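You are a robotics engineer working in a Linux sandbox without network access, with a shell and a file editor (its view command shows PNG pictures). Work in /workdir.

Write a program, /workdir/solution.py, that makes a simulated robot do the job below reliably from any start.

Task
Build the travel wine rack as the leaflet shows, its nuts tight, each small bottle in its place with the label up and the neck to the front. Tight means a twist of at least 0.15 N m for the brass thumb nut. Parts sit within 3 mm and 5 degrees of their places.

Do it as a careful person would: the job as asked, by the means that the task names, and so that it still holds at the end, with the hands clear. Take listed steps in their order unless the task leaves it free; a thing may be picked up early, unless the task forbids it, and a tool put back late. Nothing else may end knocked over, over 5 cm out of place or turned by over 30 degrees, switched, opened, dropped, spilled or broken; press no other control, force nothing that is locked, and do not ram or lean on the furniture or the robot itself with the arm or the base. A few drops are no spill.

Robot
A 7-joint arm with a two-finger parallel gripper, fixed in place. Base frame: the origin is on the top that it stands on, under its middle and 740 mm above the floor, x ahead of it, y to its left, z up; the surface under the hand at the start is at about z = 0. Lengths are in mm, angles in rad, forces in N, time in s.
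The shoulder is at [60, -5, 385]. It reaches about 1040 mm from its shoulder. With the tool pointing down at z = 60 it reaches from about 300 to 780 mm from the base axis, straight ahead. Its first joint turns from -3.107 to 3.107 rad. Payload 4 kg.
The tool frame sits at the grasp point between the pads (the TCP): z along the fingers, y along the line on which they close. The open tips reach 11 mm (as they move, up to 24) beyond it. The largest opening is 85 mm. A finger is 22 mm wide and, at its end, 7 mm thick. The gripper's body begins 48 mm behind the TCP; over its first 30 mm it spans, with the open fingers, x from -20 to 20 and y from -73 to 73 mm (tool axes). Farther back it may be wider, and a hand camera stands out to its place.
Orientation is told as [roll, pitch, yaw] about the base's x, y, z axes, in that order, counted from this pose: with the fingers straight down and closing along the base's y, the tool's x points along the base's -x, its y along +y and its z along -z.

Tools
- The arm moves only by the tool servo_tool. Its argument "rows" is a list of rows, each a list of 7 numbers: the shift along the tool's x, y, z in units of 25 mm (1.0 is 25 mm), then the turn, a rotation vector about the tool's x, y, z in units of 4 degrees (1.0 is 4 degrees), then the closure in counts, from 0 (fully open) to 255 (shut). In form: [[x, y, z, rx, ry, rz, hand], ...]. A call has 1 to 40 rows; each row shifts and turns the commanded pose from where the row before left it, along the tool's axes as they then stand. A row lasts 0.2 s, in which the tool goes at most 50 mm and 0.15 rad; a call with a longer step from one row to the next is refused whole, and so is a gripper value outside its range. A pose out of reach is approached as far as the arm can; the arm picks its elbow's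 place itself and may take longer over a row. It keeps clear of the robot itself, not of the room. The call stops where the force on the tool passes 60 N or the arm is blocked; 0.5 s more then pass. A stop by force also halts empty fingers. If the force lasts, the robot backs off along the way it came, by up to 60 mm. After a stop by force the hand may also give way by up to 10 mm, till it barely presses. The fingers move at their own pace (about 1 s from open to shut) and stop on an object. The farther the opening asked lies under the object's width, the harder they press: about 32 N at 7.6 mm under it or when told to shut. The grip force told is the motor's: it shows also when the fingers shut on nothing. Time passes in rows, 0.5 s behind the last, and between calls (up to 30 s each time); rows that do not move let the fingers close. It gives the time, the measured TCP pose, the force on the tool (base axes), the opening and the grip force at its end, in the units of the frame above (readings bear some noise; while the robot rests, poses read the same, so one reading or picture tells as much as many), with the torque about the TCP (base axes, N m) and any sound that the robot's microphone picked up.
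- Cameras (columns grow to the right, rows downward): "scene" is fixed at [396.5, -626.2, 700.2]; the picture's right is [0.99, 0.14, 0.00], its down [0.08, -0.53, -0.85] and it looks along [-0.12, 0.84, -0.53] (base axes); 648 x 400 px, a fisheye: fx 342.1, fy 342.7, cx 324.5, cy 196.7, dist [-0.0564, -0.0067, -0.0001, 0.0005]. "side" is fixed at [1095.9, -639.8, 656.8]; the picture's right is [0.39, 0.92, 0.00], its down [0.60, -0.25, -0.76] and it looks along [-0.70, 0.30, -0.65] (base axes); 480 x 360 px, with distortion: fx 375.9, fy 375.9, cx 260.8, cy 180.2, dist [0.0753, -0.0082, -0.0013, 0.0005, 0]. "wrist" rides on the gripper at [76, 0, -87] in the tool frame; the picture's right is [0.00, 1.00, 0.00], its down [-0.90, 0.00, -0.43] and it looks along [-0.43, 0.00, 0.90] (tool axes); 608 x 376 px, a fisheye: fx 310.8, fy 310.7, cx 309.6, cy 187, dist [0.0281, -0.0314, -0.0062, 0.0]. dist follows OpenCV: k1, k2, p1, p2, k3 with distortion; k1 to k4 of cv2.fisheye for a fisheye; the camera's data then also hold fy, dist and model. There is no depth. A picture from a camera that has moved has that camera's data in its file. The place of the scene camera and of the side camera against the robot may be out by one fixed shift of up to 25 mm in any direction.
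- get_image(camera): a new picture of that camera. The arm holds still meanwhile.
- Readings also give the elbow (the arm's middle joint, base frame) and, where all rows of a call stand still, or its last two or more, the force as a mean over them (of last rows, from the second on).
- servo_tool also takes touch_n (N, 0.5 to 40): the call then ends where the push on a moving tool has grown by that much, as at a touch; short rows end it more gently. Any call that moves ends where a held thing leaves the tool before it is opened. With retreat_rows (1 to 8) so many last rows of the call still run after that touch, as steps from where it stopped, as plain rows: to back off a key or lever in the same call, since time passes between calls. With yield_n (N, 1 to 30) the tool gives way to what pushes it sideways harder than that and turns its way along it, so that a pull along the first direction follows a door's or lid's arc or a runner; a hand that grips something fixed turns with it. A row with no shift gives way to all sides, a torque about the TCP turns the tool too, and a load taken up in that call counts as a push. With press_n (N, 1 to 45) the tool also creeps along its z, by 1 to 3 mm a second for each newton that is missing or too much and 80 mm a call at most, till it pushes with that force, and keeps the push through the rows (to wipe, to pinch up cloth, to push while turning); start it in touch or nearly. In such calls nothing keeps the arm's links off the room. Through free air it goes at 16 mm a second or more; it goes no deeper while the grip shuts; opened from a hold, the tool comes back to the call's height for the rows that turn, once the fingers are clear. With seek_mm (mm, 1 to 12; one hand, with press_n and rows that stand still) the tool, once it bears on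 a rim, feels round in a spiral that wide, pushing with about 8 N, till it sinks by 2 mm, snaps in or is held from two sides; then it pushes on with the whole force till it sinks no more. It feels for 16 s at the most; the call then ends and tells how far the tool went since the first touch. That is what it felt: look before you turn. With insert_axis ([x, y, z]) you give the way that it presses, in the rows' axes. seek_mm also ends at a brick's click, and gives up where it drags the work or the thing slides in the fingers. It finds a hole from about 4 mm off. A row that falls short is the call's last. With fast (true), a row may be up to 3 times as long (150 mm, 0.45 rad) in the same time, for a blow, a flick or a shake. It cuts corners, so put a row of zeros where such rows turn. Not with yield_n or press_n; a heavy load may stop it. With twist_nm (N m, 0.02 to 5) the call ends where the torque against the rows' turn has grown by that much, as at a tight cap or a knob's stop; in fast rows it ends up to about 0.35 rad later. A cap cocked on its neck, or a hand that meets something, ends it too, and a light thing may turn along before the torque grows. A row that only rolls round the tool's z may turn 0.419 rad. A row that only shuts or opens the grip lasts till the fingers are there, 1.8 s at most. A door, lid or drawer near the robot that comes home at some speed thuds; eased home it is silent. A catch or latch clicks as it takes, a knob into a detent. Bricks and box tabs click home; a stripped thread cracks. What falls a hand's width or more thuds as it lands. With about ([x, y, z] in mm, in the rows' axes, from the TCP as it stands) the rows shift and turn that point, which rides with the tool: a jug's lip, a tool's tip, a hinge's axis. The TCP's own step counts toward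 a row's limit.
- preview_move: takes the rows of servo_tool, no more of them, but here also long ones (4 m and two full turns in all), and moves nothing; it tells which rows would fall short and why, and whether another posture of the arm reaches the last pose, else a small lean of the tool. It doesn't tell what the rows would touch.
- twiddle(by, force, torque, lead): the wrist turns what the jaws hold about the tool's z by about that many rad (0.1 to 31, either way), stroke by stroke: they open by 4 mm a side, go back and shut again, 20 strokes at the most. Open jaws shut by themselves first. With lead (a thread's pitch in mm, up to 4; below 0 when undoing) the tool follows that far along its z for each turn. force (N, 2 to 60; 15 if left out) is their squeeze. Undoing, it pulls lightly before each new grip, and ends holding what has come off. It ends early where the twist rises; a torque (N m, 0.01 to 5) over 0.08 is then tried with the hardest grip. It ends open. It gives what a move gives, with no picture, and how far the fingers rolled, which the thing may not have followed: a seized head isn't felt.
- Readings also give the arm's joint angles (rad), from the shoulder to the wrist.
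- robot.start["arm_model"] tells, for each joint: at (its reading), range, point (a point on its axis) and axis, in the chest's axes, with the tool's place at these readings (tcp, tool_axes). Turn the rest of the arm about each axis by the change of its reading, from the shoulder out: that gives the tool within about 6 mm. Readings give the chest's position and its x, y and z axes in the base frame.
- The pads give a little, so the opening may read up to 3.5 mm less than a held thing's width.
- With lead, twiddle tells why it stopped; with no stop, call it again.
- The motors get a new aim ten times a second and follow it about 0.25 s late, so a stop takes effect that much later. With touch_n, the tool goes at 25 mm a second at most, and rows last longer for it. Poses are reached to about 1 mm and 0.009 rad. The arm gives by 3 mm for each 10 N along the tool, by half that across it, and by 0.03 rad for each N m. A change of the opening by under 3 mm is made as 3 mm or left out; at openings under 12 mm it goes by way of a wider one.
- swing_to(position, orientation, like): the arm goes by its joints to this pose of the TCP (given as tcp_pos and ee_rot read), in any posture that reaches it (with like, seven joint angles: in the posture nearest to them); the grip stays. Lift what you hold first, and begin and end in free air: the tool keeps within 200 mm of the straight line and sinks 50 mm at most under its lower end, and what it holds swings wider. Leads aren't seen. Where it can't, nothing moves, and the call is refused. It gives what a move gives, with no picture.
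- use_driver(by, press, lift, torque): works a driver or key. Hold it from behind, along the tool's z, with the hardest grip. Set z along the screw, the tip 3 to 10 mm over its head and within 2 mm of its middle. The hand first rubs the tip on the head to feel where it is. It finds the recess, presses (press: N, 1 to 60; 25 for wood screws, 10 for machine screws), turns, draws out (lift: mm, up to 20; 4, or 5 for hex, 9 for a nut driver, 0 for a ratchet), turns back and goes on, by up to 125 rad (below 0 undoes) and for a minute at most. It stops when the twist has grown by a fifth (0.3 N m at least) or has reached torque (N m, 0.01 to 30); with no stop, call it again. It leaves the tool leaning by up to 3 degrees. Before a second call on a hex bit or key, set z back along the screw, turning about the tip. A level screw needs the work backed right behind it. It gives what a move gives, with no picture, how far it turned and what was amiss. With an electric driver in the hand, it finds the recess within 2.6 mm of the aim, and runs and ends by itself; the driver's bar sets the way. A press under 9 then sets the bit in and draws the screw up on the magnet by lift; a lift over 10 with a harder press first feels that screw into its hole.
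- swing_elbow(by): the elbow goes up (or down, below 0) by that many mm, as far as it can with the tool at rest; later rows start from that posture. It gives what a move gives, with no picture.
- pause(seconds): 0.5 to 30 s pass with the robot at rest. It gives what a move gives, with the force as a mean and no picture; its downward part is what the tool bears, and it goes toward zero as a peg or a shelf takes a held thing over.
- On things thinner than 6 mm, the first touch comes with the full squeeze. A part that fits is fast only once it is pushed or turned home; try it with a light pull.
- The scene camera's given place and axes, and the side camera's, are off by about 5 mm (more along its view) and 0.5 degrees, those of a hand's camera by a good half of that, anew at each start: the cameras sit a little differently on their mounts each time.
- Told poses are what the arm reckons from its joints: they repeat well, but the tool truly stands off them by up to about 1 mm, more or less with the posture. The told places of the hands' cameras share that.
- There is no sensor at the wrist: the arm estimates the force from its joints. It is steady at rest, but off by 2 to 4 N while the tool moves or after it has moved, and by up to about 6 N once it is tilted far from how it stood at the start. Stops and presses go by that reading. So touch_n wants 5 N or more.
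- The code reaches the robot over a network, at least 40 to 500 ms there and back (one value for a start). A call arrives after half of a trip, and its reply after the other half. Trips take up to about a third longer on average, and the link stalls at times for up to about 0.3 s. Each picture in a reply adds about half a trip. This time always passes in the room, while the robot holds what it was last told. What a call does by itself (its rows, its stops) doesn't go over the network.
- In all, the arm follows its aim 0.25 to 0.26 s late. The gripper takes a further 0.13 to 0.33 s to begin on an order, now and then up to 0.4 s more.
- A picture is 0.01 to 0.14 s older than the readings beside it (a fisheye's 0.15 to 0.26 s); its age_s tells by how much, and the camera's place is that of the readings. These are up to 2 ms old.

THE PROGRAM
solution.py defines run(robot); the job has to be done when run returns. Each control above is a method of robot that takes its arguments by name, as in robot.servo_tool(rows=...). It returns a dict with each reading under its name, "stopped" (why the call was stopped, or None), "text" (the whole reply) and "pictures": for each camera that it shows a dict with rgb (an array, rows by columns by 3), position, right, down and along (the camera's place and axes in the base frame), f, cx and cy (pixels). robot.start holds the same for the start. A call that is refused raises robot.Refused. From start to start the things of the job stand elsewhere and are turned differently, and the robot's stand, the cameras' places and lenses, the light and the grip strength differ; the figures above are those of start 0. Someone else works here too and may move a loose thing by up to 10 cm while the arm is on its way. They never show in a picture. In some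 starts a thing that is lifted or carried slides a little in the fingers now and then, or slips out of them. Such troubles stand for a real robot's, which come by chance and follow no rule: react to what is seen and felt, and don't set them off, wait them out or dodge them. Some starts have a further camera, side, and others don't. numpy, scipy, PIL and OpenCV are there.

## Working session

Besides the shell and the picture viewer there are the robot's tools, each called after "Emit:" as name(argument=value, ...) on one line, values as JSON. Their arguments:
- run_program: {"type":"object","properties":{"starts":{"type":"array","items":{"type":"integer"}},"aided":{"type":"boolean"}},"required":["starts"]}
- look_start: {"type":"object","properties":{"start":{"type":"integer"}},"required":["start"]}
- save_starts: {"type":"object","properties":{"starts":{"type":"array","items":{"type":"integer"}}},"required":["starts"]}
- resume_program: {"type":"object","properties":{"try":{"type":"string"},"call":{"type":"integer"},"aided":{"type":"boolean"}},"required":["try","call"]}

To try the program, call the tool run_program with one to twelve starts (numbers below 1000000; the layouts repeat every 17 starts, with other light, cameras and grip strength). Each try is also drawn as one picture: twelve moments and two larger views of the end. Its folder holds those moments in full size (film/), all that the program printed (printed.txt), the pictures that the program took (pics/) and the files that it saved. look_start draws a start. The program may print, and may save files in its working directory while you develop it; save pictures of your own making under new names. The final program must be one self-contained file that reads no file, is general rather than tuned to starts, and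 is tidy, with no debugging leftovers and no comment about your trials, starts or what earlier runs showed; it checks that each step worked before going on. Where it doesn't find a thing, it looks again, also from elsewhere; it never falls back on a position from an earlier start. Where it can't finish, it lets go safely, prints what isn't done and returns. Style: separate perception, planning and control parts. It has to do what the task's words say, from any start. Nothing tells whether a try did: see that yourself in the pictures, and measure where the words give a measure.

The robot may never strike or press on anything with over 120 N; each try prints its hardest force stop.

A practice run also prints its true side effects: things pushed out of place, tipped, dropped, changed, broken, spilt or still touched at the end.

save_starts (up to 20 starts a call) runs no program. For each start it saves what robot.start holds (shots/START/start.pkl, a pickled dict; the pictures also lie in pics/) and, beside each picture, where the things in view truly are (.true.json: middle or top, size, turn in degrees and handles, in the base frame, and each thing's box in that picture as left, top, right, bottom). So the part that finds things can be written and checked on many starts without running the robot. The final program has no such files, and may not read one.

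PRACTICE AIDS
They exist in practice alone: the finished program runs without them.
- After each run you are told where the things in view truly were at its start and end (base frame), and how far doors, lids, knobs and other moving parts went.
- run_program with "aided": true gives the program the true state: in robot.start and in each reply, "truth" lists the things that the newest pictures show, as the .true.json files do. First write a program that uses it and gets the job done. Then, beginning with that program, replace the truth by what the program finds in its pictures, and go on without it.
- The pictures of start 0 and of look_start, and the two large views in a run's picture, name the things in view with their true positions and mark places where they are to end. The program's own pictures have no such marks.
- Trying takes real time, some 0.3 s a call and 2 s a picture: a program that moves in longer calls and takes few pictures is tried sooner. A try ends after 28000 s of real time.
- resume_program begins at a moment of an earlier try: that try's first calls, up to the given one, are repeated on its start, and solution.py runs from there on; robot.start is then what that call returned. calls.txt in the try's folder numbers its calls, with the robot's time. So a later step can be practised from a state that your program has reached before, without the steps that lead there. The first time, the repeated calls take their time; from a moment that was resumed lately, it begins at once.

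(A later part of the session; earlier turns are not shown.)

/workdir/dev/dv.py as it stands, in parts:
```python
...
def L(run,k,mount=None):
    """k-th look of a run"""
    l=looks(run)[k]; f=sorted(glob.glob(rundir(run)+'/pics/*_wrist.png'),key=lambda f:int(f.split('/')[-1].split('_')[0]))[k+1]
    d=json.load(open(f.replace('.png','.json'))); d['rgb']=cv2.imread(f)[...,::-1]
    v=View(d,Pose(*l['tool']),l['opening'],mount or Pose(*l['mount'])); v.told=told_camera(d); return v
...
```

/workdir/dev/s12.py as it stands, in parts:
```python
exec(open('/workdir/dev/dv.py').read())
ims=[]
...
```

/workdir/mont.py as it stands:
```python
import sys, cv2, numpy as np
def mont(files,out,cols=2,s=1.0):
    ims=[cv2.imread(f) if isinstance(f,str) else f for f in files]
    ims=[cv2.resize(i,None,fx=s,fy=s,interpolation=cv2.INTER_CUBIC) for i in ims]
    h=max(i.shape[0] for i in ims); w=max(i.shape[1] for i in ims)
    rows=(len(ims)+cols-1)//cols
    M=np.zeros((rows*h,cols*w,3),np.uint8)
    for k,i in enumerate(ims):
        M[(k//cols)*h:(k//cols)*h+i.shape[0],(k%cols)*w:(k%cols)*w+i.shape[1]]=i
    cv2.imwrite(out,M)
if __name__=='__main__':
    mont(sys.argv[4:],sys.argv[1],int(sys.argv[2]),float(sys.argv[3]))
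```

```bash
cd /workdir && cat src/m_plan.py src/n_grasp.py src/q_survey.py dev/dbg.py
```

```text
# =============================================================================
# Planning: poses of the hand, reach and paths
# =============================================================================
SHOULDER = np.array([60.0, 0.0, 385.0])
WRIST_BACK = 309.5
ARM_LONGEST, ARM_SHORTEST = 722.0, 253.0
CAMERA_AT = np.array([76.0, 0.0, -87.0])
CAMERA_SIGHT = np.array([-0.43, 0.0, 0.903])


def hand(point, yaw, pitch=0.0, roll=0.0):
    """The tool pointing down, then tipped.  Its camera looks along the yaw."""
    return Pose(point, Rotation.from_euler("yxz", [pitch, roll, yaw]).as_matrix() @ TOOL_DOWN)


def azimuth(point):
    return np.arctan2(point[1] - SHOULDER[1], point[0] - SHOULDER[0])


def lean_and_yaw(tool):
    """Splits a tool's orientation into a yaw and the lean that follows it."""
    axis = np.cross(UP, -tool.R[:, 2])
    size = np.linalg.norm(axis)
    lean = axis * np.arcsin(min(size, 1.0)) / max(size, 1e-9)
    return lean, Pose(R=turn(-lean) @ tool.R @ TOOL_DOWN).yaw


def wrist_roll(tool):
    """About what the last joint reads at this pose, with the elbow upright."""
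    return wrap(lean_and_yaw(tool)[1] - azimuth(tool([0, 0, -WRIST_BACK])) - np.pi)


def stretch(tool):
    return np.linalg.norm(tool([0, 0, -WRIST_BACK]) - SHOULDER)


def path(start, goal, roll_now, step):
    """Poses from start to goal, swung round the arm's column and never through
    the end stop of the last joint."""
    (lean0, yaw0), (lean1, yaw1) = lean_and_yaw(start), lean_and_yaw(goal)
    sweep = wrap(azimuth(goal.p) - azimuth(start.p))
    spin = wrap(yaw1 - yaw0)
    if abs(spin) > 0.3:
        spin += 2 * np.pi * np.round((wrist_roll(goal) - roll_now + sweep - spin) / (2 * np.pi))
    ends = [pose.p - SHOULDER for pose in (start, goal)]
    radii = [np.hypot(end[0], end[1]) for end in ends]
    length = np.linalg.norm([radii[1] - radii[0], sweep * max(radii), ends[1][2] - ends[0][2]])
    count = int(max(length / step, np.hypot(spin, np.linalg.norm(lean1 - lean0)) / 0.135)) + 1
    poses = []
    for share in np.arange(1, count + 1) / count:
        point = start.p + share * (goal.p - start.p)
        if abs(sweep) > 0.25:
            bearing = azimuth(start.p) + share * sweep
            point[:2] = SHOULDER[:2] + np.interp(share, (0, 1), radii) * np.array([np.cos(bearing), np.sin(bearing)])
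        poses.append(Pose(point, turn(lean0 + share * (lean1 - lean0)) @ turn([0, 0, yaw0 + share * spin]) @ TOOL_DOWN))
    return poses


def looking_at(point, yaw, distance, pitch=0.0, roll=0.0):
    """The tool pose that has this point in the middle of the wrist picture."""
    tool = hand([0, 0, 0], yaw, pitch, roll)
    return tool.shifted(point - tool(CAMERA_AT + distance * CAMERA_SIGHT))



# =============================================================================
# Planning: grasps and places
# =============================================================================
CRUISE_Z = 245.0
TIP_GAP = 2.5
ROLL_LIMIT = 2.8
LEAST_CLEARANCE = 1.5
STROKE_STEP, LEAST_STROKE = 0.12, 1.7


class Grasp:
    """A pose of the tool in a part's frame, and the opening to come and go with."""

    def __init__(self, tool, opening, lean=0.0):
        self.tool, self.opening, self.lean = tool, opening, abs(lean)


def tipped(point, height, pitch, roll=0.0):
    """The hand this far over a point, then tipped about it, facing either way."""
    pivot = Pose(point, Rotation.from_euler("yx", [pitch, roll]).as_matrix())
    return [pivot @ hand(height * UP, yaw) for yaw in (0, np.pi)]


@lru_cache(None)
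def grasps(kind):
    """The ways to hold a kind of part, upright ones first."""
    tip = tip_reach(kind.width)
    found = []
    if kind is RAILS:
        for along, pitch in product((0, -34, 34), np.radians(range(-36, 37, 3))):
            point = [along, 0, TIP_GAP + 11 * abs(np.sin(pitch))]
            found += [Grasp(tool, 26, abs(pitch) + abs(along) / 200) for tool in tipped(point, tip, pitch)]
    elif kind is BOTTLES:
        for pitch, roll in product(np.radians(range(-24, 25, 6)), np.radians(range(-30, 31, 3))):
            most = (BOTTLE_R - TIP_GAP - 35 * abs(np.sin(roll)) - 11 * abs(np.sin(pitch))) / np.cos(roll)
            for depth in {min(most, 15), min(most, 8)}:
                found += [Grasp(tool, 55, np.hypot(0.6 * pitch, roll) + (15 - depth) / 50)
                          for tool in tipped([BOTTLE_BALANCE, 0, 0], tip - depth, pitch, roll) if depth > 3.5]
    else:
        for pitch in np.radians(range(-24, 25, 4)):
            low = SPACER_H - tip + 7 if kind is SPACERS else TIP_GAP + 11 * abs(np.sin(pitch))
            tool = tipped([0, 0, low + 5], tip - (12 if kind is SPACERS else 5), pitch)[0]
            found.append(Grasp(tool, round(kind.width + 10), pitch))
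    camera_high = [grasp for grasp in found if grasp.tool.R[2, 0] > -0.3]
    return sorted(camera_high, key=lambda grasp: grasp.lean)


def alike(kind, pose):
    """The poses in which a part would look just as it does in this one."""
    count = {RAILS: 2, BOTTLES: 1}.get(kind, 24)
    return [pose @ Pose.flat(0, 0, 0, 2 * np.pi * i / count) for i in range(count)]


def reachable(tool):
    return ARM_SHORTEST < stretch(tool) < ARM_LONGEST and abs(wrist_roll(tool)) < ROLL_LIMIT


def within_reach(tool):
    """This pose, moved towards or away from the column till the arm gets there."""
    bearing = azimuth(tool.p)
    inward = -2 * np.array([np.cos(bearing), np.sin(bearing), 0])
    for _ in range(200):
        if ARM_SHORTEST <= stretch(tool) <= ARM_LONGEST:
            break
        tool = tool.shifted(inward if stretch(tool) > ARM_LONGEST else -inward)
    return tool


def backed(tool, by):
    return tool.nudged([0, 0, -by, 0, 0, 0])


def aloft(tool, height):
    return within_reach(Pose([tool.p[0], tool.p[1], height], tool.R))


class Obstacles:
    """The surfaces of some parts, as far as a hand at one of these places could meet them."""

    def __init__(self, parts, places):
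        points = np.vstack([part.pose(part.kind.skin) for part in parts])
        owners = np.repeat(np.arange(len(parts)), [len(part.kind.skin) for part in parts])
        near = np.any([np.linalg.norm((points - place.p)[:, :2], axis=1) < 100 + 1.3 * (points[:, 2] - place.p[2])
                       for place in places], 0)
        self.points, self.owners, self.count = points[near], owners[near], len(parts)

    def gaps(self, tool, opening):
        """How near the hand comes to each part, up to 10 mm."""
        local = tool.inverse(self.points)
        close = (local[:, 2] < -68) | ((np.abs(local[:, 0]) < 30) & (local[:, 2] < 35))
        gaps = np.full(self.count, 10.0)
        np.minimum.at(gaps, self.owners[close], np.min([solid.distance(local[close]) for solid in hand_solids(opening)], 0))
        return gaps


def easiest(poses, grasp, obstacles, dislike=lambda tool: 0.0):
    """Of these poses of a part, the one where this grasp is least awkward."""
    best, least = None, np.inf
    for pose in sorted(poses, key=lambda pose: abs(wrist_roll(pose @ grasp.tool))):
        tool = pose @ grasp.tool
        cost = dislike(tool) + 0.02 * (wrist_roll(tool) / ROLL_LIMIT) ** 4
        if cost < least and reachable(tool):
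            clearance = obstacles.gaps(tool, grasp.opening).min()
            cost += 0.004 * (10 - clearance) if clearance > LEAST_CLEARANCE else np.inf
            if cost < least:
                best, least = pose, cost
    return best, least


def stroke(goal, grasp):
    """The longest clockwise run of poses in which this grasp can turn a nut."""
    yaws = np.arange(4 * np.pi, 0, -STROKE_STEP)
    poses = [goal @ Pose.flat(0, 0, 0, yaw) for yaw in yaws]
    runs = [list(run) for usable, run in groupby(poses, lambda pose: reachable(pose @ grasp.tool)) if usable]
    return max(runs, key=len, default=[])


class Move:
    """A part, the way round that it is to be thought of, a grasp and a goal."""

    def __init__(self, part, start, grasp, goal, cost):
        self.part, self.start, self.grasp, self.goal, self.cost = part, start, grasp, goal, cost


def plan_move(part, goals, others, dislike=lambda tool: 0.0):
    """The least awkward way to take a part and to leave it at one of the goals."""
    starts = alike(part.kind, part.pose) if part.kind in ROUND else [part.pose]
    ends = [pose for goal in goals for pose in alike(part.kind, goal)]
    here, there = Obstacles(others, [part.pose]), Obstacles(others, goals)
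    best, least = None, np.inf
    for grasp in grasps(part.kind):
        if grasp.lean > least:
            break
        if not any(reachable(start @ grasp.tool) for start in starts):
            continue
        if part.kind is NUTS and len(stroke(goals[0], grasp)) * STROKE_STEP < LEAST_STROKE:
            continue
        start, taking = easiest(starts, grasp, here, dislike)
        if grasp.lean + taking < least:
            end, leaving = easiest(ends, grasp, there)
            if grasp.lean + taking + leaving < least:
                least = grasp.lean + taking + leaving
                best = Move(part, start, grasp, end, least)
    return best


def plan_bottles(scene, goals):
    """The first move of the cheapest way to bring bottles to their goals, given by
    colour.  On the way, any loose bottle may be parked in an empty bed."""
    bottles = scene.loose(BOTTLES)
    still = scene.others(*bottles)
    beds = scene.beds + [bed @ Pose.flat(-6, 0, 0, np.pi) for bed in scene.beds]
    slots = [bottle.pose for bottle in bottles] + beds + list(goals.values())
    ghosts = [Part(BOTTLES, slot) for slot in slots]
    bits = 1 << np.arange(len(slots))
    parking = [i for i in range(len(bottles), len(bottles) + len(beds)) if not any(map(ghosts[i].overlaps, still))]
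    homes = [slots.index(goals[bottle.colour]) if bottle.colour in goals else None for bottle in bottles]
    sharing = [bits @ [ghost.overlaps(other) for other in ghosts] for ghost in ghosts]
    leans = np.array([grasp.lean for grasp in grasps(BOTTLES)])

    @lru_cache(None)
    def ways(slot):
        """For each grasp at a slot: whether it can be used, and the slots that it needs empty."""
        obstacles = Obstacles(ghosts + still, [slots[slot]])
        usable, needs = np.zeros(len(leans), bool), np.zeros(len(leans), int)
        for i, grasp in enumerate(grasps(BOTTLES)):
            tool = slots[slot] @ grasp.tool
            if reachable(tool):
                tight = obstacles.gaps(tool, grasp.opening) <= LEAST_CLEARANCE
                usable[i], needs[i] = not tight[len(slots):].any(), bits @ tight[:len(slots)] & ~sharing[slot]
        return usable, needs

    def pending(state):
        return sum(home not in (None, slot) for slot, home in zip(state, homes))

    queue, seen = [(0.0, 0.0, tuple(range(len(bottles))), ())], set()
    while queue and len(seen) < 5000:
        _, cost, state, first = heappop(queue)
        if not pending(state):
            return plan_move(bottles[first[0]], [slots[first[1]]], scene.others(bottles[first[0]]))
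        if state in seen:
            continue
        seen.add(state)
        for i, (slot, home) in enumerate(zip(state, homes)):
            taken = bits[list(state)].sum() - bits[slot]
            for to in [] if slot == home else parking + [home] * (home is not None):
                if not sharing[to] & (taken | bits[slot]):
                    (here, needs_here), (there, needs_there) = ways(slot), ways(to)
                    total = cost + 1 + leans[here & there & ((needs_here | needs_there) & taken == 0)].min(initial=np.inf)
                    if total < np.inf:
                        after = state[:i] + (to,) + state[i + 1:]
                        heappush(queue, (total + pending(after), total, after, first or (i, to)))
    return None


def rail_places(z):
    return {"back": Pose.flat(0, ROD_Y, z), "front": Pose.flat(0, -ROD_Y, z)}


def rod_places(z):
    return {number: Pose(foot + z * UP) for number, foot in enumerate(ROD_FEET)}


def bottle_places(row, rail_z):
    return {colour: Pose.flat(CRADLE_PITCH * (i - 1), BOTTLE_Y, rail_z + BOTTLE_OVER_RAIL, -np.pi / 2)
            for i, colour in enumerate(row)}


def round_of_looks(place, height, rolls=(-2.35, -0.8, 0.8, 2.35)):
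    """Upright poses over a place that differ by a roll of the last joint."""
    over = within_reach(hand([place[0], place[1], height], 0)).p
    return [hand(over, azimuth(over) + np.pi + roll) for roll in rolls]


def viewpoint(eye, target):
    """An upright pose with the camera at the eye, looking at the target as nearly as it can."""
    wanted = np.arctan2(target[1] - eye[1], target[0] - eye[0])
    for swerve in sorted(np.arange(-1.2, 1.3, 0.1), key=abs):
        tool = hand([0, 0, 0], wanted + swerve)
        tool = within_reach(tool.shifted(eye - tool(CAMERA_AT)))
        if abs(wrist_roll(tool)) < ROLL_LIMIT:
            break
    return tool


def clusters(parts, radius=200.0):
    """The middles of the groups in which these parts lie."""
    points, middles = np.array([part.pose.p for part in parts]).reshape(-1, 3), []
    while len(points):
        near = np.linalg.norm(points - points[0], axis=1) < radius
        near |= np.linalg.norm(points - points[near].mean(0), axis=1) < radius
        middles.append(points[near].mean(0))
        points = points[~near]
    return middles


# =============================================================================
# Control: moving about and looking round
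# =============================================================================
HIGH_Z, NEAR_Z, CLOSE_Z = 330.0, 255.0, 182.0
AHEAD = np.array([450.0, 0.0, 0.0])


class Surveyor:
    """Takes the hand about in free air and fills the scene from what it sees."""

    def __init__(self, arm, scene):
        self.arm, self.scene = arm, scene

    def go(self, *goals, **how):
        """A move that nothing should stop."""
        stopped = self.arm.move(*goals, **how)
        if stopped:
            raise Mishap(stopped)

    def cruise(self, goal):
        """Goes up, across, and down to a pose, and rests there."""
        height = max(CRUISE_Z, goal.p[2], self.arm.aim.p[2])
        self.go(aloft(self.arm.aim, height), aloft(goal, height))
        if abs(self.arm.joints[2]) > 0.5:
            self.arm.call("swing_elbow", by=300)
        self.go(goal, rest=6)

    def look_from(self, *goals):
        self.go(*goals, rest=6)
        return self.arm.look()

    def look_round(self, place, height, rolls=(-2.35, -0.8, 0.8, 2.35)):
        poses = round_of_looks(place, height, rolls)[::-1 if self.arm.joints[6] > 0 else 1]
        self.cruise(poses[0])
        return [self.arm.look()] + [self.look_from(pose) for pose in poses[1:]]

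    def find_base(self):
        """Finds the base, learns on it how the camera sits, and finds its front."""
        arm, scene = self.arm, self.scene
        here = arm.tool.p
        for place in (here, (here + AHEAD) / 2, AHEAD, AHEAD + [0, -np.sign(here[1]) * 250, 0]):
            views = self.look_round(place, max(here[2], HIGH_Z))
            if scene.find_base(views, place):
                break
        else:
            raise Trouble("the base was not found")
        arm.mount = views[0].mount
        for _ in range(3):
            overview = self.look_round(scene.base.pose.p, HIGH_Z)
            if not scene.find_base(overview, scene.base.pose.p):
                continue
            views = self.look_round(scene.base.pose.p, CLOSE_Z, (-2.4, -1.2, 0.0, 1.2, 2.4))
            for x in (-90, 90):
                views.append(self.look_from(*round_of_looks(scene.base.pose([x, 0, 0]), CLOSE_Z, (x / 60,))))
            if scene.calibrate(views, scene.base.pose) and scene.calibrate(views, scene.base.pose):
                arm.mount = views[0].mount
                for view in overview:
                    view.remount(arm.mount)
                self.find_front()
                return overview
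        raise Trouble("the base was not seen clearly")

    def find_front(self):
        scene = self.scene
        for x, y in ((0, 178), (50, 190), (-50, 165)):
            evidence = []
            for side in (-1, 1):
                self.cruise(viewpoint(scene.base.pose([x, side * y, 300]), scene.base.pose([x, 0, 0])))
                view = self.arm.look()
                self.sight_base(view)
                evidence.append(np.nan_to_num(strip_evidence(view, scene.base.pose)))
            if max(evidence) > max(0.13, 2 * min(evidence)):
                scene.base.pose = scene.base.pose @ Pose.flat(0, 0, 0, np.pi * np.argmax(evidence))
                return
        raise Trouble("the brass strip was not found")

    def sight_base(self, view):
        """Refits the base to a view; if it is not there, looks round for it."""
        scene = self.scene
        fit = scene.fit(scene.base, [view], BASE_SLACK, [4, 4, 0, 0, 0, 0.015])
        if fit.quality > IN_SIGHT:
            scene.move_base(fit.pose)
            return True
        for height in (HIGH_Z, NEAR_Z):
            if scene.find_base_again(self.look_round(scene.base.pose.p, height)):
                return False
        raise Trouble("the base was lost from sight")

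    def find_kit(self, overview):
        scene = self.scene
        scene.find_parts(overview, scene.base.pose.p, 540, (BOTTLES, RAILS))
        places, scene.parts = clusters(scene.parts), []
        self.search(places)
        scene.beds = [bottle.pose for bottle in scene.loose(BOTTLES)]

    def search(self, places):
        """Looks round at these places, and then elsewhere, till no part is missing."""
        scene = self.scene
        for place in places:
            if scene.missing():
                scene.find_parts(self.look_round(place, NEAR_Z), place, 240)
        known = sorted(scene.others(), key=lambda part: np.linalg.norm(part.pose.p - places[0]) if places else 0)
        for place in clusters(known, 110):
            if scene.missing():
                scene.find_parts(self.look_round(place, HIGH_Z - 30, (-2.7, -1.6, -0.5, 0.5, 1.6, 2.7)), place, 320)


import json, pickle, os, sys, copy, glob
np.set_printoptions(precision=2,suppress=True,linewidth=200)
def ps(p): return np.concatenate([p.p,np.degrees(Rotation.from_matrix(p.R).as_euler('xyz'))])
def fm(a,n=1): return '['+' '.join('%.*f'%(n,x) for x in a)+']'
NL=[0]; NC=[0]; LOG=open('log.txt','w',buffering=1)
def log(*a): print(*a,file=LOG)
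_look=Arm.look
def _dlook(a):
    v=_look(a); NL[0]+=1; NC[0]+=1
    with open('looks.txt','a') as f: f.write(json.dumps(dict(tool=[v.tool.p.tolist(),v.tool.R.tolist()],opening=v.opening,mount=[v.mount.p.tolist(),v.mount.R.tolist()],t=a.reply['t']))+'\n')
    return v
Arm.look=_dlook
def show(a,tag=''):
    l=a.reply; log('   ',tag,'c%d t%.0f'%(NC[0],l['t']),fm(l['tcp_pos']),'e',fm(a.error()*[1,1,1,57.3,57.3,57.3]),'F',fm(l['contact_force']),'T',fm(l['wrist_torque'],2),'w',l['gripper_width'],'J',fm(np.array(a.joints)[[2,6]],2),'%.2f'%wrist_roll(a.tool),(l.get('stopped') or '')[:110])
_note=Arm._note
def _dnote(a,r):
    NC[0]+=1; x=_note(a,r); t=r.get('text','')
    for w in ('thud','click','crack','heard','sound'):
        if w in t: log('    SOUND c%d'%NC[0],t[max(0,t.index(w)-60):t.index(w)+80].replace('\n',' ')); break
    return x
Arm._note=_dnote; NC[0]=-1
_follow=Arm.follow
def _dfollow(a,poses,**how):
    r=_follow(a,poses,**how)
    if r or how or np.abs(a.error()[:3]).max()>25: show(a,'>'+','.join('%s'%k[:2] for k in how))
    return r
Arm.follow=_dfollow
def wrapm(cls,name,before=None,after=None):
    f=getattr(cls,name)
    def g(s,*a,**k):
        if before: before(s,*a,**k)
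        r=f(s,*a,**k)
        if after: after(s,r,*a,**k)
        return r
    setattr(cls,name,g)
wrapm(Arm,'grip',after=lambda a,r,w:show(a,'grip%d'%w))
wrapm(Arm,'land',after=lambda a,r,*x,**k:show(a,'land%d'%r))
wrapm(Arm,'call',after=lambda a,r,t,**k:show(a,t))
_fit=Scene.fit
def _dfit(s,part,views,slack,search=None):
    f=_fit(s,part,views,slack,search)
    if len(views)==1 or f.quality>.6: log('  L%d'%(NL[0]-1),'HELD' if part is s.held else '',part,fm(ps(part.pose.inverse@f.pose)),'q%.2f'%f.quality,' '.join('%s%.1f'%(k,v) for k,v in sorted(f.shares.items())))
    return f
Scene.fit=_dfit
wrapm(Scene,'calibrate',after=lambda s,r,v,p:log('calib',r,fm(v[0].mount.p),fm(ps(s.base.pose)) if s.base else ''))
wrapm(Scene,'find_parts',after=lambda s,r,v,c,*x:log('find',fm(c),'missing',[(k.name,c) for k,c in s.missing()]))
wrapm(Handler,'take',before=lambda s,m:log('== TAKE',m.part,fm(ps(m.start)),'to',fm(ps(s.scene.base.pose.inverse@m.goal)),'pitch,roll',fm(np.degrees(np.arcsin(m.grasp.tool.R[2,:2]))),'c%d'%NC[0]))
wrapm(Handler,'feel',after=lambda s,r,*a:s.scene.held and log('      z %.1f'%s.held_z()))
KINDS={k.name:k for k in (BASE,RAILS,SPACERS,NUTS,BOTTLES)}
def _dump(b,*a):
    sc=b.scene; P=lambda p:(p.p,p.R); a=b.arm
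    pickle.dump(dict(base=P(sc.base.pose),parts=[(p.kind.name,P(p.pose),p.colour,p.fitted,[(v.rgb,P(v.tool),v.opening) for v in p.views] if p.kind is NUTS and not p.fitted else []) for p in sc.parts],beds=[P(p) for p in sc.beds],mount=P(a.mount),aim=P(a.aim),closure=a.closure,steps=len(b.steps),pic={k:v for k,v in PIC.items() if k!='rgb'}),open('ck%04d.pkl'%NC[0],'wb'))
wrapm(Builder,'advance',before=_dump)
PIC={}
_run=run
def run(robot):
    ck=open('/workdir/dev/resume').read().strip() if os.path.exists('/workdir/dev/resume') else ''
    if not ck: PIC.update(robot.start['pictures']['wrist']); return _run(robot)
    d=pickle.load(open('/workdir/runs/'+ck,'rb')); NC[0]=int(ck[-8:-4])-1; PIC.update(d['pic'])
    robot.start['pictures']={'wrist':d['pic']}
    def survey(b):
        sc,a=b.scene,b.arm; sc.base=Part(BASE,Pose(*d['base'])); sc.beds=[Pose(*p) for p in d['beds']]; a.mount=Pose(*d['mount']); a.aim=Pose(*d['aim']); a.closure=d['closure']
        for k,p,c,f,vs in d['parts']:
            sc.parts.append(Part(KINDS[k],Pose(*p),c,[View(dict(d['pic'],rgb=r),Pose(*t),o,a.mount) for r,t,o in vs])); sc.parts[-1].fitted=f
        b.steps=b.steps[-d['steps']:]
    Builder.survey=survey
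    _run(robot)
```

```bash
cd /workdir && grep -n "== TAKE" runs/013_start38/log.txt | cut -c1-200; n=$(grep -n "== TAKE" runs/013_start38/log.txt | tail -1 | cut -d: -f1); sed -n "$n,+36p" runs/013_start38/log.txt | cut -c1-170; ls runs/013_start38 | head -40
```

```text
45:== TAKE rail [735.5 157.3 5.0 -0.0 -0.0 45.1] to [0.0 40.0 16.0 0.0 0.0 0.0] pitch,roll [0.0 0.0] c60
66:== TAKE rail [326.4 -330.8 5.0 -0.0 -0.0 47.7] to [0.0 -40.0 16.0 0.0 0.0 180.0] pitch,roll [0.0 0.0] c90
88:== TAKE red bottle [164.9 -221.9 29.5 -0.0 0.0 137.6] to [-68.0 -37.0 58.5 0.0 0.0 -90.0] pitch,roll [-6.0 -3.0] c119
105:== TAKE blue bottle [217.2 -168.8 29.5 -0.0 -0.0 -42.5] to [68.0 -37.0 58.5 0.0 0.0 -90.0] pitch,roll [-5.8 -15.0] c142
122:== TAKE white bottle [709.3 327.4 29.5 0.0 -0.0 135.1] to [0.0 -37.0 58.5 0.0 0.0 -90.0] pitch,roll [0.0 3.0] c170
138:== TAKE spacer [509.4 224.2 5.0 0.0 0.0 -150.0] to [-118.0 -40.0 46.0 0.0 0.0 165.0] pitch,roll [-4.0 0.0] c197
165:== TAKE spacer [245.6 -105.7 5.0 0.0 0.0 150.0] to [-118.0 40.0 46.0 0.0 0.0 165.0] pitch,roll [-12.0 0.0] c232
185:== TAKE spacer [545.3 188.9 5.0 0.0 0.0 -165.0] to [118.0 -40.0 46.0 0.0 0.0 165.0] pitch,roll [0.0 0.0] c260
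205:== TAKE spacer [208.6 -71.9 5.0 0.0 0.0 150.0] to [118.0 40.0 46.0 0.0 0.0 165.0] pitch,roll [-16.0 0.0] c286
225:== TAKE rail [286.4 -294.5 5.0 -0.0 -0.0 47.7] to [0.0 40.0 98.0 0.0 0.0 180.0] pitch,roll [0.0 0.0] c313
247:== TAKE rail [773.8 119.2 5.0 -0.0 -0.0 45.1] to [-0.0 -40.0 98.0 0.0 0.0 0.0] pitch,roll [3.0 -0.0] c346
272:== TAKE nut [615.8 118.0 5.0 0.0 -0.0 -135.0] to [-118.0 -40.0 128.0 0.0 0.0 180.0] pitch,roll [-4.0 0.0] c386
301:== TAKE nut [580.6 153.6 5.0 0.0 -0.0 -150.0] to [-118.0 40.0 128.0 0.0 0.0 180.0] pitch,roll [-16.0 0.0] c433
== TAKE nut [580.6 153.6 5.0 0.0 -0.0 -150.0] to [-118.0 40.0 128.0 0.0 0.0 180.0] pitch,roll [-16.0 0.0] c433
  L95  nut [-0.2 0.3 -0.0 0.0 -0.0 0.0] q1.00 dome1.0 flank1.0 foot1.0
  L96  nut [0.1 -0.2 -0.1 -0.0 -0.0 -0.0] q1.00 dome1.0 flank1.0 foot1.0
    >to c439 t947 [584.8 156.0 33.7] e [-0.4 -0.3 -0.2 0.2 -0.1 -0.0] F [0.3 0.2 0.5] T [0.24 -0.12 0.13] w 31.7 J [0.00 0.17] 0.20 
    land4 c445 t960 [584.8 156.7 33.7] e [-0.4 0.4 -0.2 0.2 -0.1 -0.0] F [1.0 -2.0 0.1] T [0.55 0.10 -0.04] w 31.7 J [0.00 0.17] 0.20 
  L97  nut [0.0 -0.1 -0.0 0.0 0.0 -0.0] q0.72 dome0.8 flank0.5
    grip0 c447 t962 [584.9 156.7 33.8] e [-0.3 0.4 -0.1 0.2 -0.1 -0.0] F [1.0 -2.1 0.3] T [0.55 0.11 -0.04] w 21.2 J [0.00 0.17] 0.20 
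  L98 HELD nut [3.6 -0.2 -2.7 0.0 -0.0 -0.0] q0.97 dome0.9 foot1.0
  L99 HELD nut [1.8 -0.7 -1.0 -0.0 0.0 -0.0] q0.96 dome0.9 foot1.0
  L99  base [0.3 0.8 -0.0 0.0 0.0 0.0] q0.86 rod0.5 slab1.0 tip0.2
    >to c454 t973 [241.9 61.3 167.0] e [0.3 -0.6 0.1 -0.1 0.1 0.2] F [0.8 -0.5 1.4] T [0.46 -0.03 0.15] w 21.2 J [-0.12 0.26] 0.70 
      z 139.8
    land5 c461 t988 [241.2 61.8 166.3] e [-0.4 -0.1 -0.6 -0.1 0.1 -0.0] F [0.7 1.0 0.4] T [0.10 0.05 -0.06] w 21.2 J [-0.13 0.25] 0.70 
    >to c462 t990 [241.9 62.4 163.4] e [0.0 0.0 0.0 0.0 0.0 0.0] F [1.3 -0.7 1.7] T [0.30 0.07 -0.16] w 20.3 J [-0.12 0.24] 0.70 stopped in row 3: the force on the tool c
      z 136.2
  L100 HELD nut [-1.7 -0.8 0.7 -0.0 0.0 -0.0] q0.72 dome0.6 foot0.8
  L100  base [-0.1 -0.1 0.0 -0.0 -0.0 0.2] q0.85 rod0.5 slab1.0 tip0.0
    >to c466 t996 [240.5 55.4 165.9] e [0.0 0.0 0.0 0.0 0.0 0.0] F [0.2 0.0 3.2] T [0.59 0.09 0.10] w 20.3 J [-0.12 0.25] 0.72 stopped in row 3: the force on the tool cha
      z 142.1
  L101 HELD nut [3.5 0.3 -2.6 -0.0 -0.0 0.0] q0.80 dome0.6 foot1.0
  L101  base [0.2 0.1 0.1 -0.0 -0.0 -0.1] q0.86 rod0.5 slab1.0 tip0.2
    >to c470 t1002 [241.4 56.0 165.9] e [0.0 0.0 0.0 0.0 0.0 0.0] F [1.1 0.0 1.6] T [0.25 0.12 0.04] w 20.3 J [-0.12 0.24] 0.71 stopped in row 3: the force on the tool ch
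      z 142.1
  L102 HELD nut [4.5 0.2 -3.7 -0.0 0.0 -0.0] q0.76 dome0.5 foot1.0
  L102  base [0.1 -0.3 0.0 0.0 -0.0 -0.1] q0.85 rod0.5 slab1.0 tip0.2
    >to c474 t1007 [242.1 55.9 165.8] e [0.0 0.0 0.0 0.0 0.0 0.0] F [1.9 -0.6 2.4] T [0.58 0.13 0.02] w 20.3 J [-0.13 0.26] 0.73 stopped in row 3: the force on the tool c
      z 142.0
  L103 HELD nut [1.8 0.7 -1.0 0.0 0.0 0.0] q0.84 dome0.7 foot1.0
  L103  base [0.2 0.8 0.0 -0.0 -0.0 0.1] q0.86 rod0.5 slab1.0 tip0.2
    >to c478 t1013 [240.1 56.9 165.8] e [0.0 0.0 0.0 0.0 0.0 0.0] F [1.8 -1.6 2.6] T [0.55 0.27 -0.12] w 20.3 J [-0.13 0.23] 0.71 stopped in row 3: the force on the tool 
      z 143.6
  L104 HELD nut [3.1 -0.2 -2.1 0.0 -0.0 -0.0] q0.79 dome0.6 foot1.0
  L104  base [-0.5 -0.5 0.0 0.0 0.0 -0.1] q0.86 rod0.5 slab1.0 tip0.2
    >to c482 t1018 [238.6 55.6 165.6] e [0.0 0.0 0.0 0.0 0.0 0.0] F [2.3 -0.1 0.8] T [0.34 0.33 -0.12] w 20.3 J [-0.13 0.24] 0.72 stopped in row 3: the force on the tool 
      z 143.5
  L105 HELD nut [4.2 -0.2 -3.3 0.0 -0.0 -0.0] q0.75 dome0.5 foot1.0
  L105  base [0.1 -0.3 0.0 -0.0 -0.0 0.0] q0.85 rod0.5 slab1.0 tip0.2
calls.txt
ck0060.pkl
ck0090.pkl
ck0119.pkl
ck0142.pkl
ck0170.pkl
ck0197.pkl
ck0232.pkl
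ck0260.pkl
ck0286.pkl
ck0313.pkl
ck0346.pkl
ck0386.pkl
ck0433.pkl
film
film.png
log.txt
looks.txt
pics
printed.txt
solution.py
```

```bash
cd /workdir && sed -n "272,300p" runs/013_start38/log.txt | cut -c1-250; cat dev/dv.py; ls runs/013_start38/pics | sed -n '1,4p;95,100p'; sed -n '384,390p' runs/013_start38/calls.txt | cut -c1-200
```

```text
== TAKE nut [615.8 118.0 5.0 0.0 -0.0 -135.0] to [-118.0 -40.0 128.0 0.0 0.0 180.0] pitch,roll [-4.0 0.0] c386
  L90  nut [-0.6 -0.3 -0.0 -0.0 -0.0 -0.0] q1.00 dome1.0 flank1.0 foot1.0
  L91  nut [0.2 0.3 -0.0 0.0 0.0 0.0] q0.99 dome1.0 flank0.9 foot1.0
    >to c392 t826 [616.3 119.3 29.9] e [-0.7 0.0 -2.5 -0.3 0.5 0.2] F [0.0 -0.4 2.8] T [0.20 0.03 -0.04] w 31.1 J [-0.16 0.38] 0.56 
    land2 c395 t832 [616.8 119.3 32.0] e [-0.2 0.0 -0.4 0.1 0.1 0.0] F [0.0 -1.3 1.5] T [0.49 -0.05 0.03] w 31.1 J [-0.16 0.38] 0.56 
  L92  nut [0.4 -0.1 -0.1 0.0 -0.0 -0.0] q0.94 dome1.0 flank0.7 foot1.0
    grip0 c397 t834 [616.8 119.3 32.1] e [-0.2 0.0 -0.3 0.1 0.1 0.0] F [-0.1 -1.2 1.6] T [0.49 -0.05 0.03] w 22.0 J [-0.16 0.38] 0.56 
  L93 HELD nut [0.9 -0.1 -0.9 0.0 0.0 0.0] q1.00 dome1.0 foot1.0
  L94 HELD nut [1.0 -0.1 -1.2 0.0 0.0 0.0] q1.00 dome1.0 foot1.0
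  L94  base [0.0 0.5 -0.0 -0.0 -0.0 -0.6] q0.85 rod0.7 slab1.0 tip0.6
    >to c404 t846 [297.3 3.7 166.1] e [-0.3 0.6 -0.8 0.2 0.0 -0.2] F [1.3 -1.5 1.9] T [0.31 0.32 0.14] w 22.0 J [-0.26 0.93] 1.45 
      z 138.9
    land5 c410 t859 [297.6 3.2 165.9] e [-0.0 0.1 -1.0 -0.0 -0.1 -0.0] F [0.8 -0.3 0.0] T [0.19 0.00 0.02] w 22.0 J [-0.25 0.93] 1.45 
    >to c411 t860 [297.8 3.5 160.8] e [0.0 0.0 0.0 0.0 0.0 0.0] F [0.2 -1.4 2.3] T [0.40 0.09 0.00] w 22.0 J [-0.23 0.90] 1.44 stopped in row 4: the force on the tool changed by as much as was asked; the commanded pose now lies on the ro
      z 133.6
    >tw c412 t867 [297.4 -0.7 160.3] e [-0.3 -0.7 0.8 -0.2 -0.1 -0.1] F [0.2 0.4 0.1] T [0.10 0.16 0.17] w 22.0 J [0.32 -0.81] -1.48 
    grip31 c413 t868 [297.4 -0.7 160.3] e [-0.3 -0.7 0.8 -0.2 -0.1 -0.1] F [0.8 0.5 -0.2] T [0.09 0.15 0.15] w 30.8 J [0.32 -0.81] -1.48 
    land0 c415 t876 [297.7 3.1 160.0] e [0.1 0.0 0.5 -0.1 -0.1 -0.0] F [1.6 -0.3 0.3] T [0.42 0.18 0.17] w 30.8 J [-0.23 0.88] 1.45 
    grip0 c416 t878 [297.6 3.1 160.1] e [-0.0 0.0 0.6 -0.1 -0.1 -0.0] F [1.3 -0.2 0.6] T [0.39 0.20 0.18] w 22.0 J [-0.23 0.88] 1.45 
    >tw c417 t884 [297.5 -0.5 159.8] e [-0.2 -0.5 0.8 0.1 0.0 0.1] F [1.3 0.2 1.0] T [-0.01 0.35 0.23] w 22.0 J [0.30 -0.81] -1.47 
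    grip31 c418 t886 [297.5 -0.5 159.8] e [-0.2 -0.5 0.8 0.1 0.0 0.0] F [1.9 0.4 0.7] T [-0.01 0.32 0.19] w 30.8 J [0.30 -0.81] -1.47 
    land2 c422 t898 [297.6 3.1 159.6] e [-0.0 0.0 0.6 -0.0 0.0 0.1] F [0.6 -0.4 1.2] T [0.28 0.08 0.01] w 30.8 J [-0.24 0.87] 1.45 
    grip0 c423 t900 [297.5 3.1 159.7] e [-0.1 0.0 0.7 -0.0 0.0 0.1] F [0.5 -0.5 1.4] T [0.28 0.13 0.01] w 21.6 J [-0.24 0.87] 1.45 
    >tw c424 t907 [297.6 -0.4 159.1] e [-0.1 -0.4 0.6 -0.0 0.1 -0.0] F [-0.2 0.2 1.2] T [0.15 0.11 0.09] w 21.6 J [0.29 -0.83] -1.48 
    grip31 c425 t908 [297.6 -0.4 159.0] e [-0.1 -0.4 0.5 -0.0 0.1 -0.0] F [0.5 0.5 1.0] T [0.16 0.09 0.12] w 30.8 J [0.29 -0.83] -1.48 
    land2 c429 t921 [297.8 3.3 159.1] e [0.2 0.2 0.6 -0.1 -0.2 -0.0] F [1.7 0.3 0.5] T [0.14 0.21 -0.02] w 30.8 J [-0.21 0.89] 1.44 
    grip0 c430 t923 [297.6 3.3 159.1] e [-0.0 0.2 0.6 -0.1 -0.1 -0.0] F [0.9 0.5 0.4] T [0.10 0.28 -0.07] w 21.6 J [-0.21 0.89] 1.44 
    >tw c431 t931 [298.5 -0.5 158.6] e [0.0 0.0 0.0 0.0 0.0 0.0] F [-0.1 0.5 0.0] T [-0.05 -0.01 -0.01] w 21.6 J [0.22 -0.53] -1.02 stopped in row 24: the torque grew by the amount asked; the commanded pose is now the measured one
    grip31 c432 t932 [298.6 -0.5 158.6] e [0.1 0.0 0.0 0.0 0.0 0.0] F [0.4 0.9 0.0] T [-0.04 -0.04 0.01] w 31.7 J [0.22 -0.53] -1.02 
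import sys,glob,json,time; sys.path.insert(0,'/workdir'); sys.path.insert(0,'/workdir/dev')
from mont import mont
for f in sorted(glob.glob('/workdir/src/[a-z]_*.py')): exec(compile(open(f).read(),f,'exec'))
np.set_printoptions(precision=2,suppress=True,linewidth=170)
M0=np.array([-1.04,-2.27,-2.11,-5.19e-3,.73e-3,2.37e-3])
CAMT=Pose([76,0,-87.],np.array([[0,1,0],[-.9026,0,-.4305],[-.4305,0,.9026]]).T)
def LV(f,mount=M0,opening=85.3):
    d=json.load(open(f.replace('.png','.json'))); d['rgb']=cv2.imread(f)[...,::-1]
    return View(d,told_camera(d)@CAMT.inverse,opening,CAMT.nudged(mount))
def V(run,n,**k): return LV(glob.glob(f'/workdir/runs/{run:03d}_*/pics/{n:03d}_wrist.png')[0],**k)
def rundir(run): return glob.glob(f'/workdir/runs/{run[0]:03d}_start{run[1]}' if isinstance(run,tuple) else f'/workdir/runs/{run:03d}_*')[0]
def looks(run): return [json.loads(l) for l in open(rundir(run)+'/looks.txt')]
def L(run,k,mount=None):
    """k-th look of a run"""
    l=looks(run)[k]; f=sorted(glob.glob(rundir(run)+'/pics/*_wrist.png'),key=lambda f:int(f.split('/')[-1].split('_')[0]))[k+1]
    d=json.load(open(f.replace('.png','.json'))); d['rgb']=cv2.imread(f)[...,::-1]
    v=View(d,Pose(*l['tool']),l['opening'],mount or Pose(*l['mount'])); v.told=told_camera(d); return v
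def draw(view,items,s=2,crop=None,mask=False):
    im=cv2.resize(view.rgb[...,::-1],None,fx=s,fy=s,interpolation=cv2.INTER_CUBIC)
    if mask: im[cv2.resize((~view.free).astype(np.uint8),None,fx=s,fy=s,interpolation=0)>0,2]//=3
    allp=[]
    for shape,pose in items:
        for e in shape(pose.inverse(view.camera.p)):
            P=(view.project(pose(e.points))+.5)*s-.5; allp.append(P)
            for u in P: cv2.circle(im,(int(round(u[0])),int(round(u[1]))),1 if s>2.5 else 0,(255,0,255),-1)
    if crop:
        c=np.concatenate(allp).mean(0); im=cv2.getRectSubPix(im,(crop,crop),(float(c[0]),float(c[1])))
    return im
def ps(p): return np.concatenate([p.p,np.degrees(Rotation.from_matrix(p.R).as_euler('xyz'))])
def bytag(shape,views,pose):
    """median edge offset in mm-ish per tag, outward positive"""
    o={}
    for v in views:
        p=Probes(v,shape(pose.inverse(v.camera.p)),pose,5.)
        if not p.count: continue
        off,s=p.peaks(2.5); sc=np.linalg.norm(pose(p.points)-v.camera.p,axis=1)/310
        for t,a,b,c,d,j in zip(p.tags,off,s,p.outward,sc,p.slopes):
            if b>4: o.setdefault(str(t),[]).append(a*c*d if c else a/j[0] if abs(j[0])>.3 else np.nan)
    return {k:(round(float(np.nanmedian(v)),2),len(v)) for k,v in o.items()}

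def layout(s):
    th={}
    for f in glob.glob(f'/workdir/shots/{s%17}/pics/*.true.json'):
        for t in json.load(open(f))['things']: th[(t['name'],tuple(t['centre']))]=t
    P=[]
    for t in th.values():
        n=t['name']; x,y,z=t['centre']; w=np.radians(t['yaw'])
        if 'base' in n: rack=Part(BASE,Pose.flat(x,y,0,w))
        elif 'bottle' in n: P.append(Part(BOTTLES,Pose.flat(x,y,29.5,w+np.pi/2),n.split()[1].split('-')[0]))
        elif 'rail' in n: P.append(Part(RAILS,Pose.flat(x,y,5,w)))
        elif 'spacer' in n: P.append(Part(SPACERS,Pose.flat(x,y,5,w)))
    S=[p for p in P if p.kind is SPACERS]
    for a in S:
        for b in S:
            d=b.pose.p-a.pose.p
            if 40<np.linalg.norm(d)<60 and d@a.pose.R[:,1]<0: P+=[Part(NUTS,b.pose.shifted(-50*k*a.pose.R[:,1])) for k in (1,2)]
    return rack,P
000_scene.json
000_scene.png
000_side.json
000_side.png
188_wrist.json
188_wrist.png
191_wrist.json
191_wrist.png
194_wrist.json
194_wrist.png
384 811.5 s servo_tool
385 812.9 s servo_tool
386 814.5 s servo_tool
387 817.2 s servo_tool
388 819.6 s servo_tool
389 820.0 s get_image
390 822.6 s servo_tool
```

```bash
cd /workdir && cat > /tmp/v1.py <<'E'
exec(open('/workdir/dev/dv.py').read())
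ims=[]
for k in (92,93,94,97,98,99,100,101):
    v=L((13,38),k)
    im=cv2.resize(v.rgb[130:330,210:410,::-1],None,fx=2,fy=2,interpolation=cv2.INTER_CUBIC)
    cv2.putText(im,str(k),(5,20),0,.7,(0,0,255),2); ims.append(im)
cv2.imwrite('/tmp/a.png',np.vstack([np.hstack(ims[:4]),np.hstack(ims[4:])]))
E
OMP_NUM_THREADS=1 python3 /tmp/v1.py
```

```text
(no output)
```

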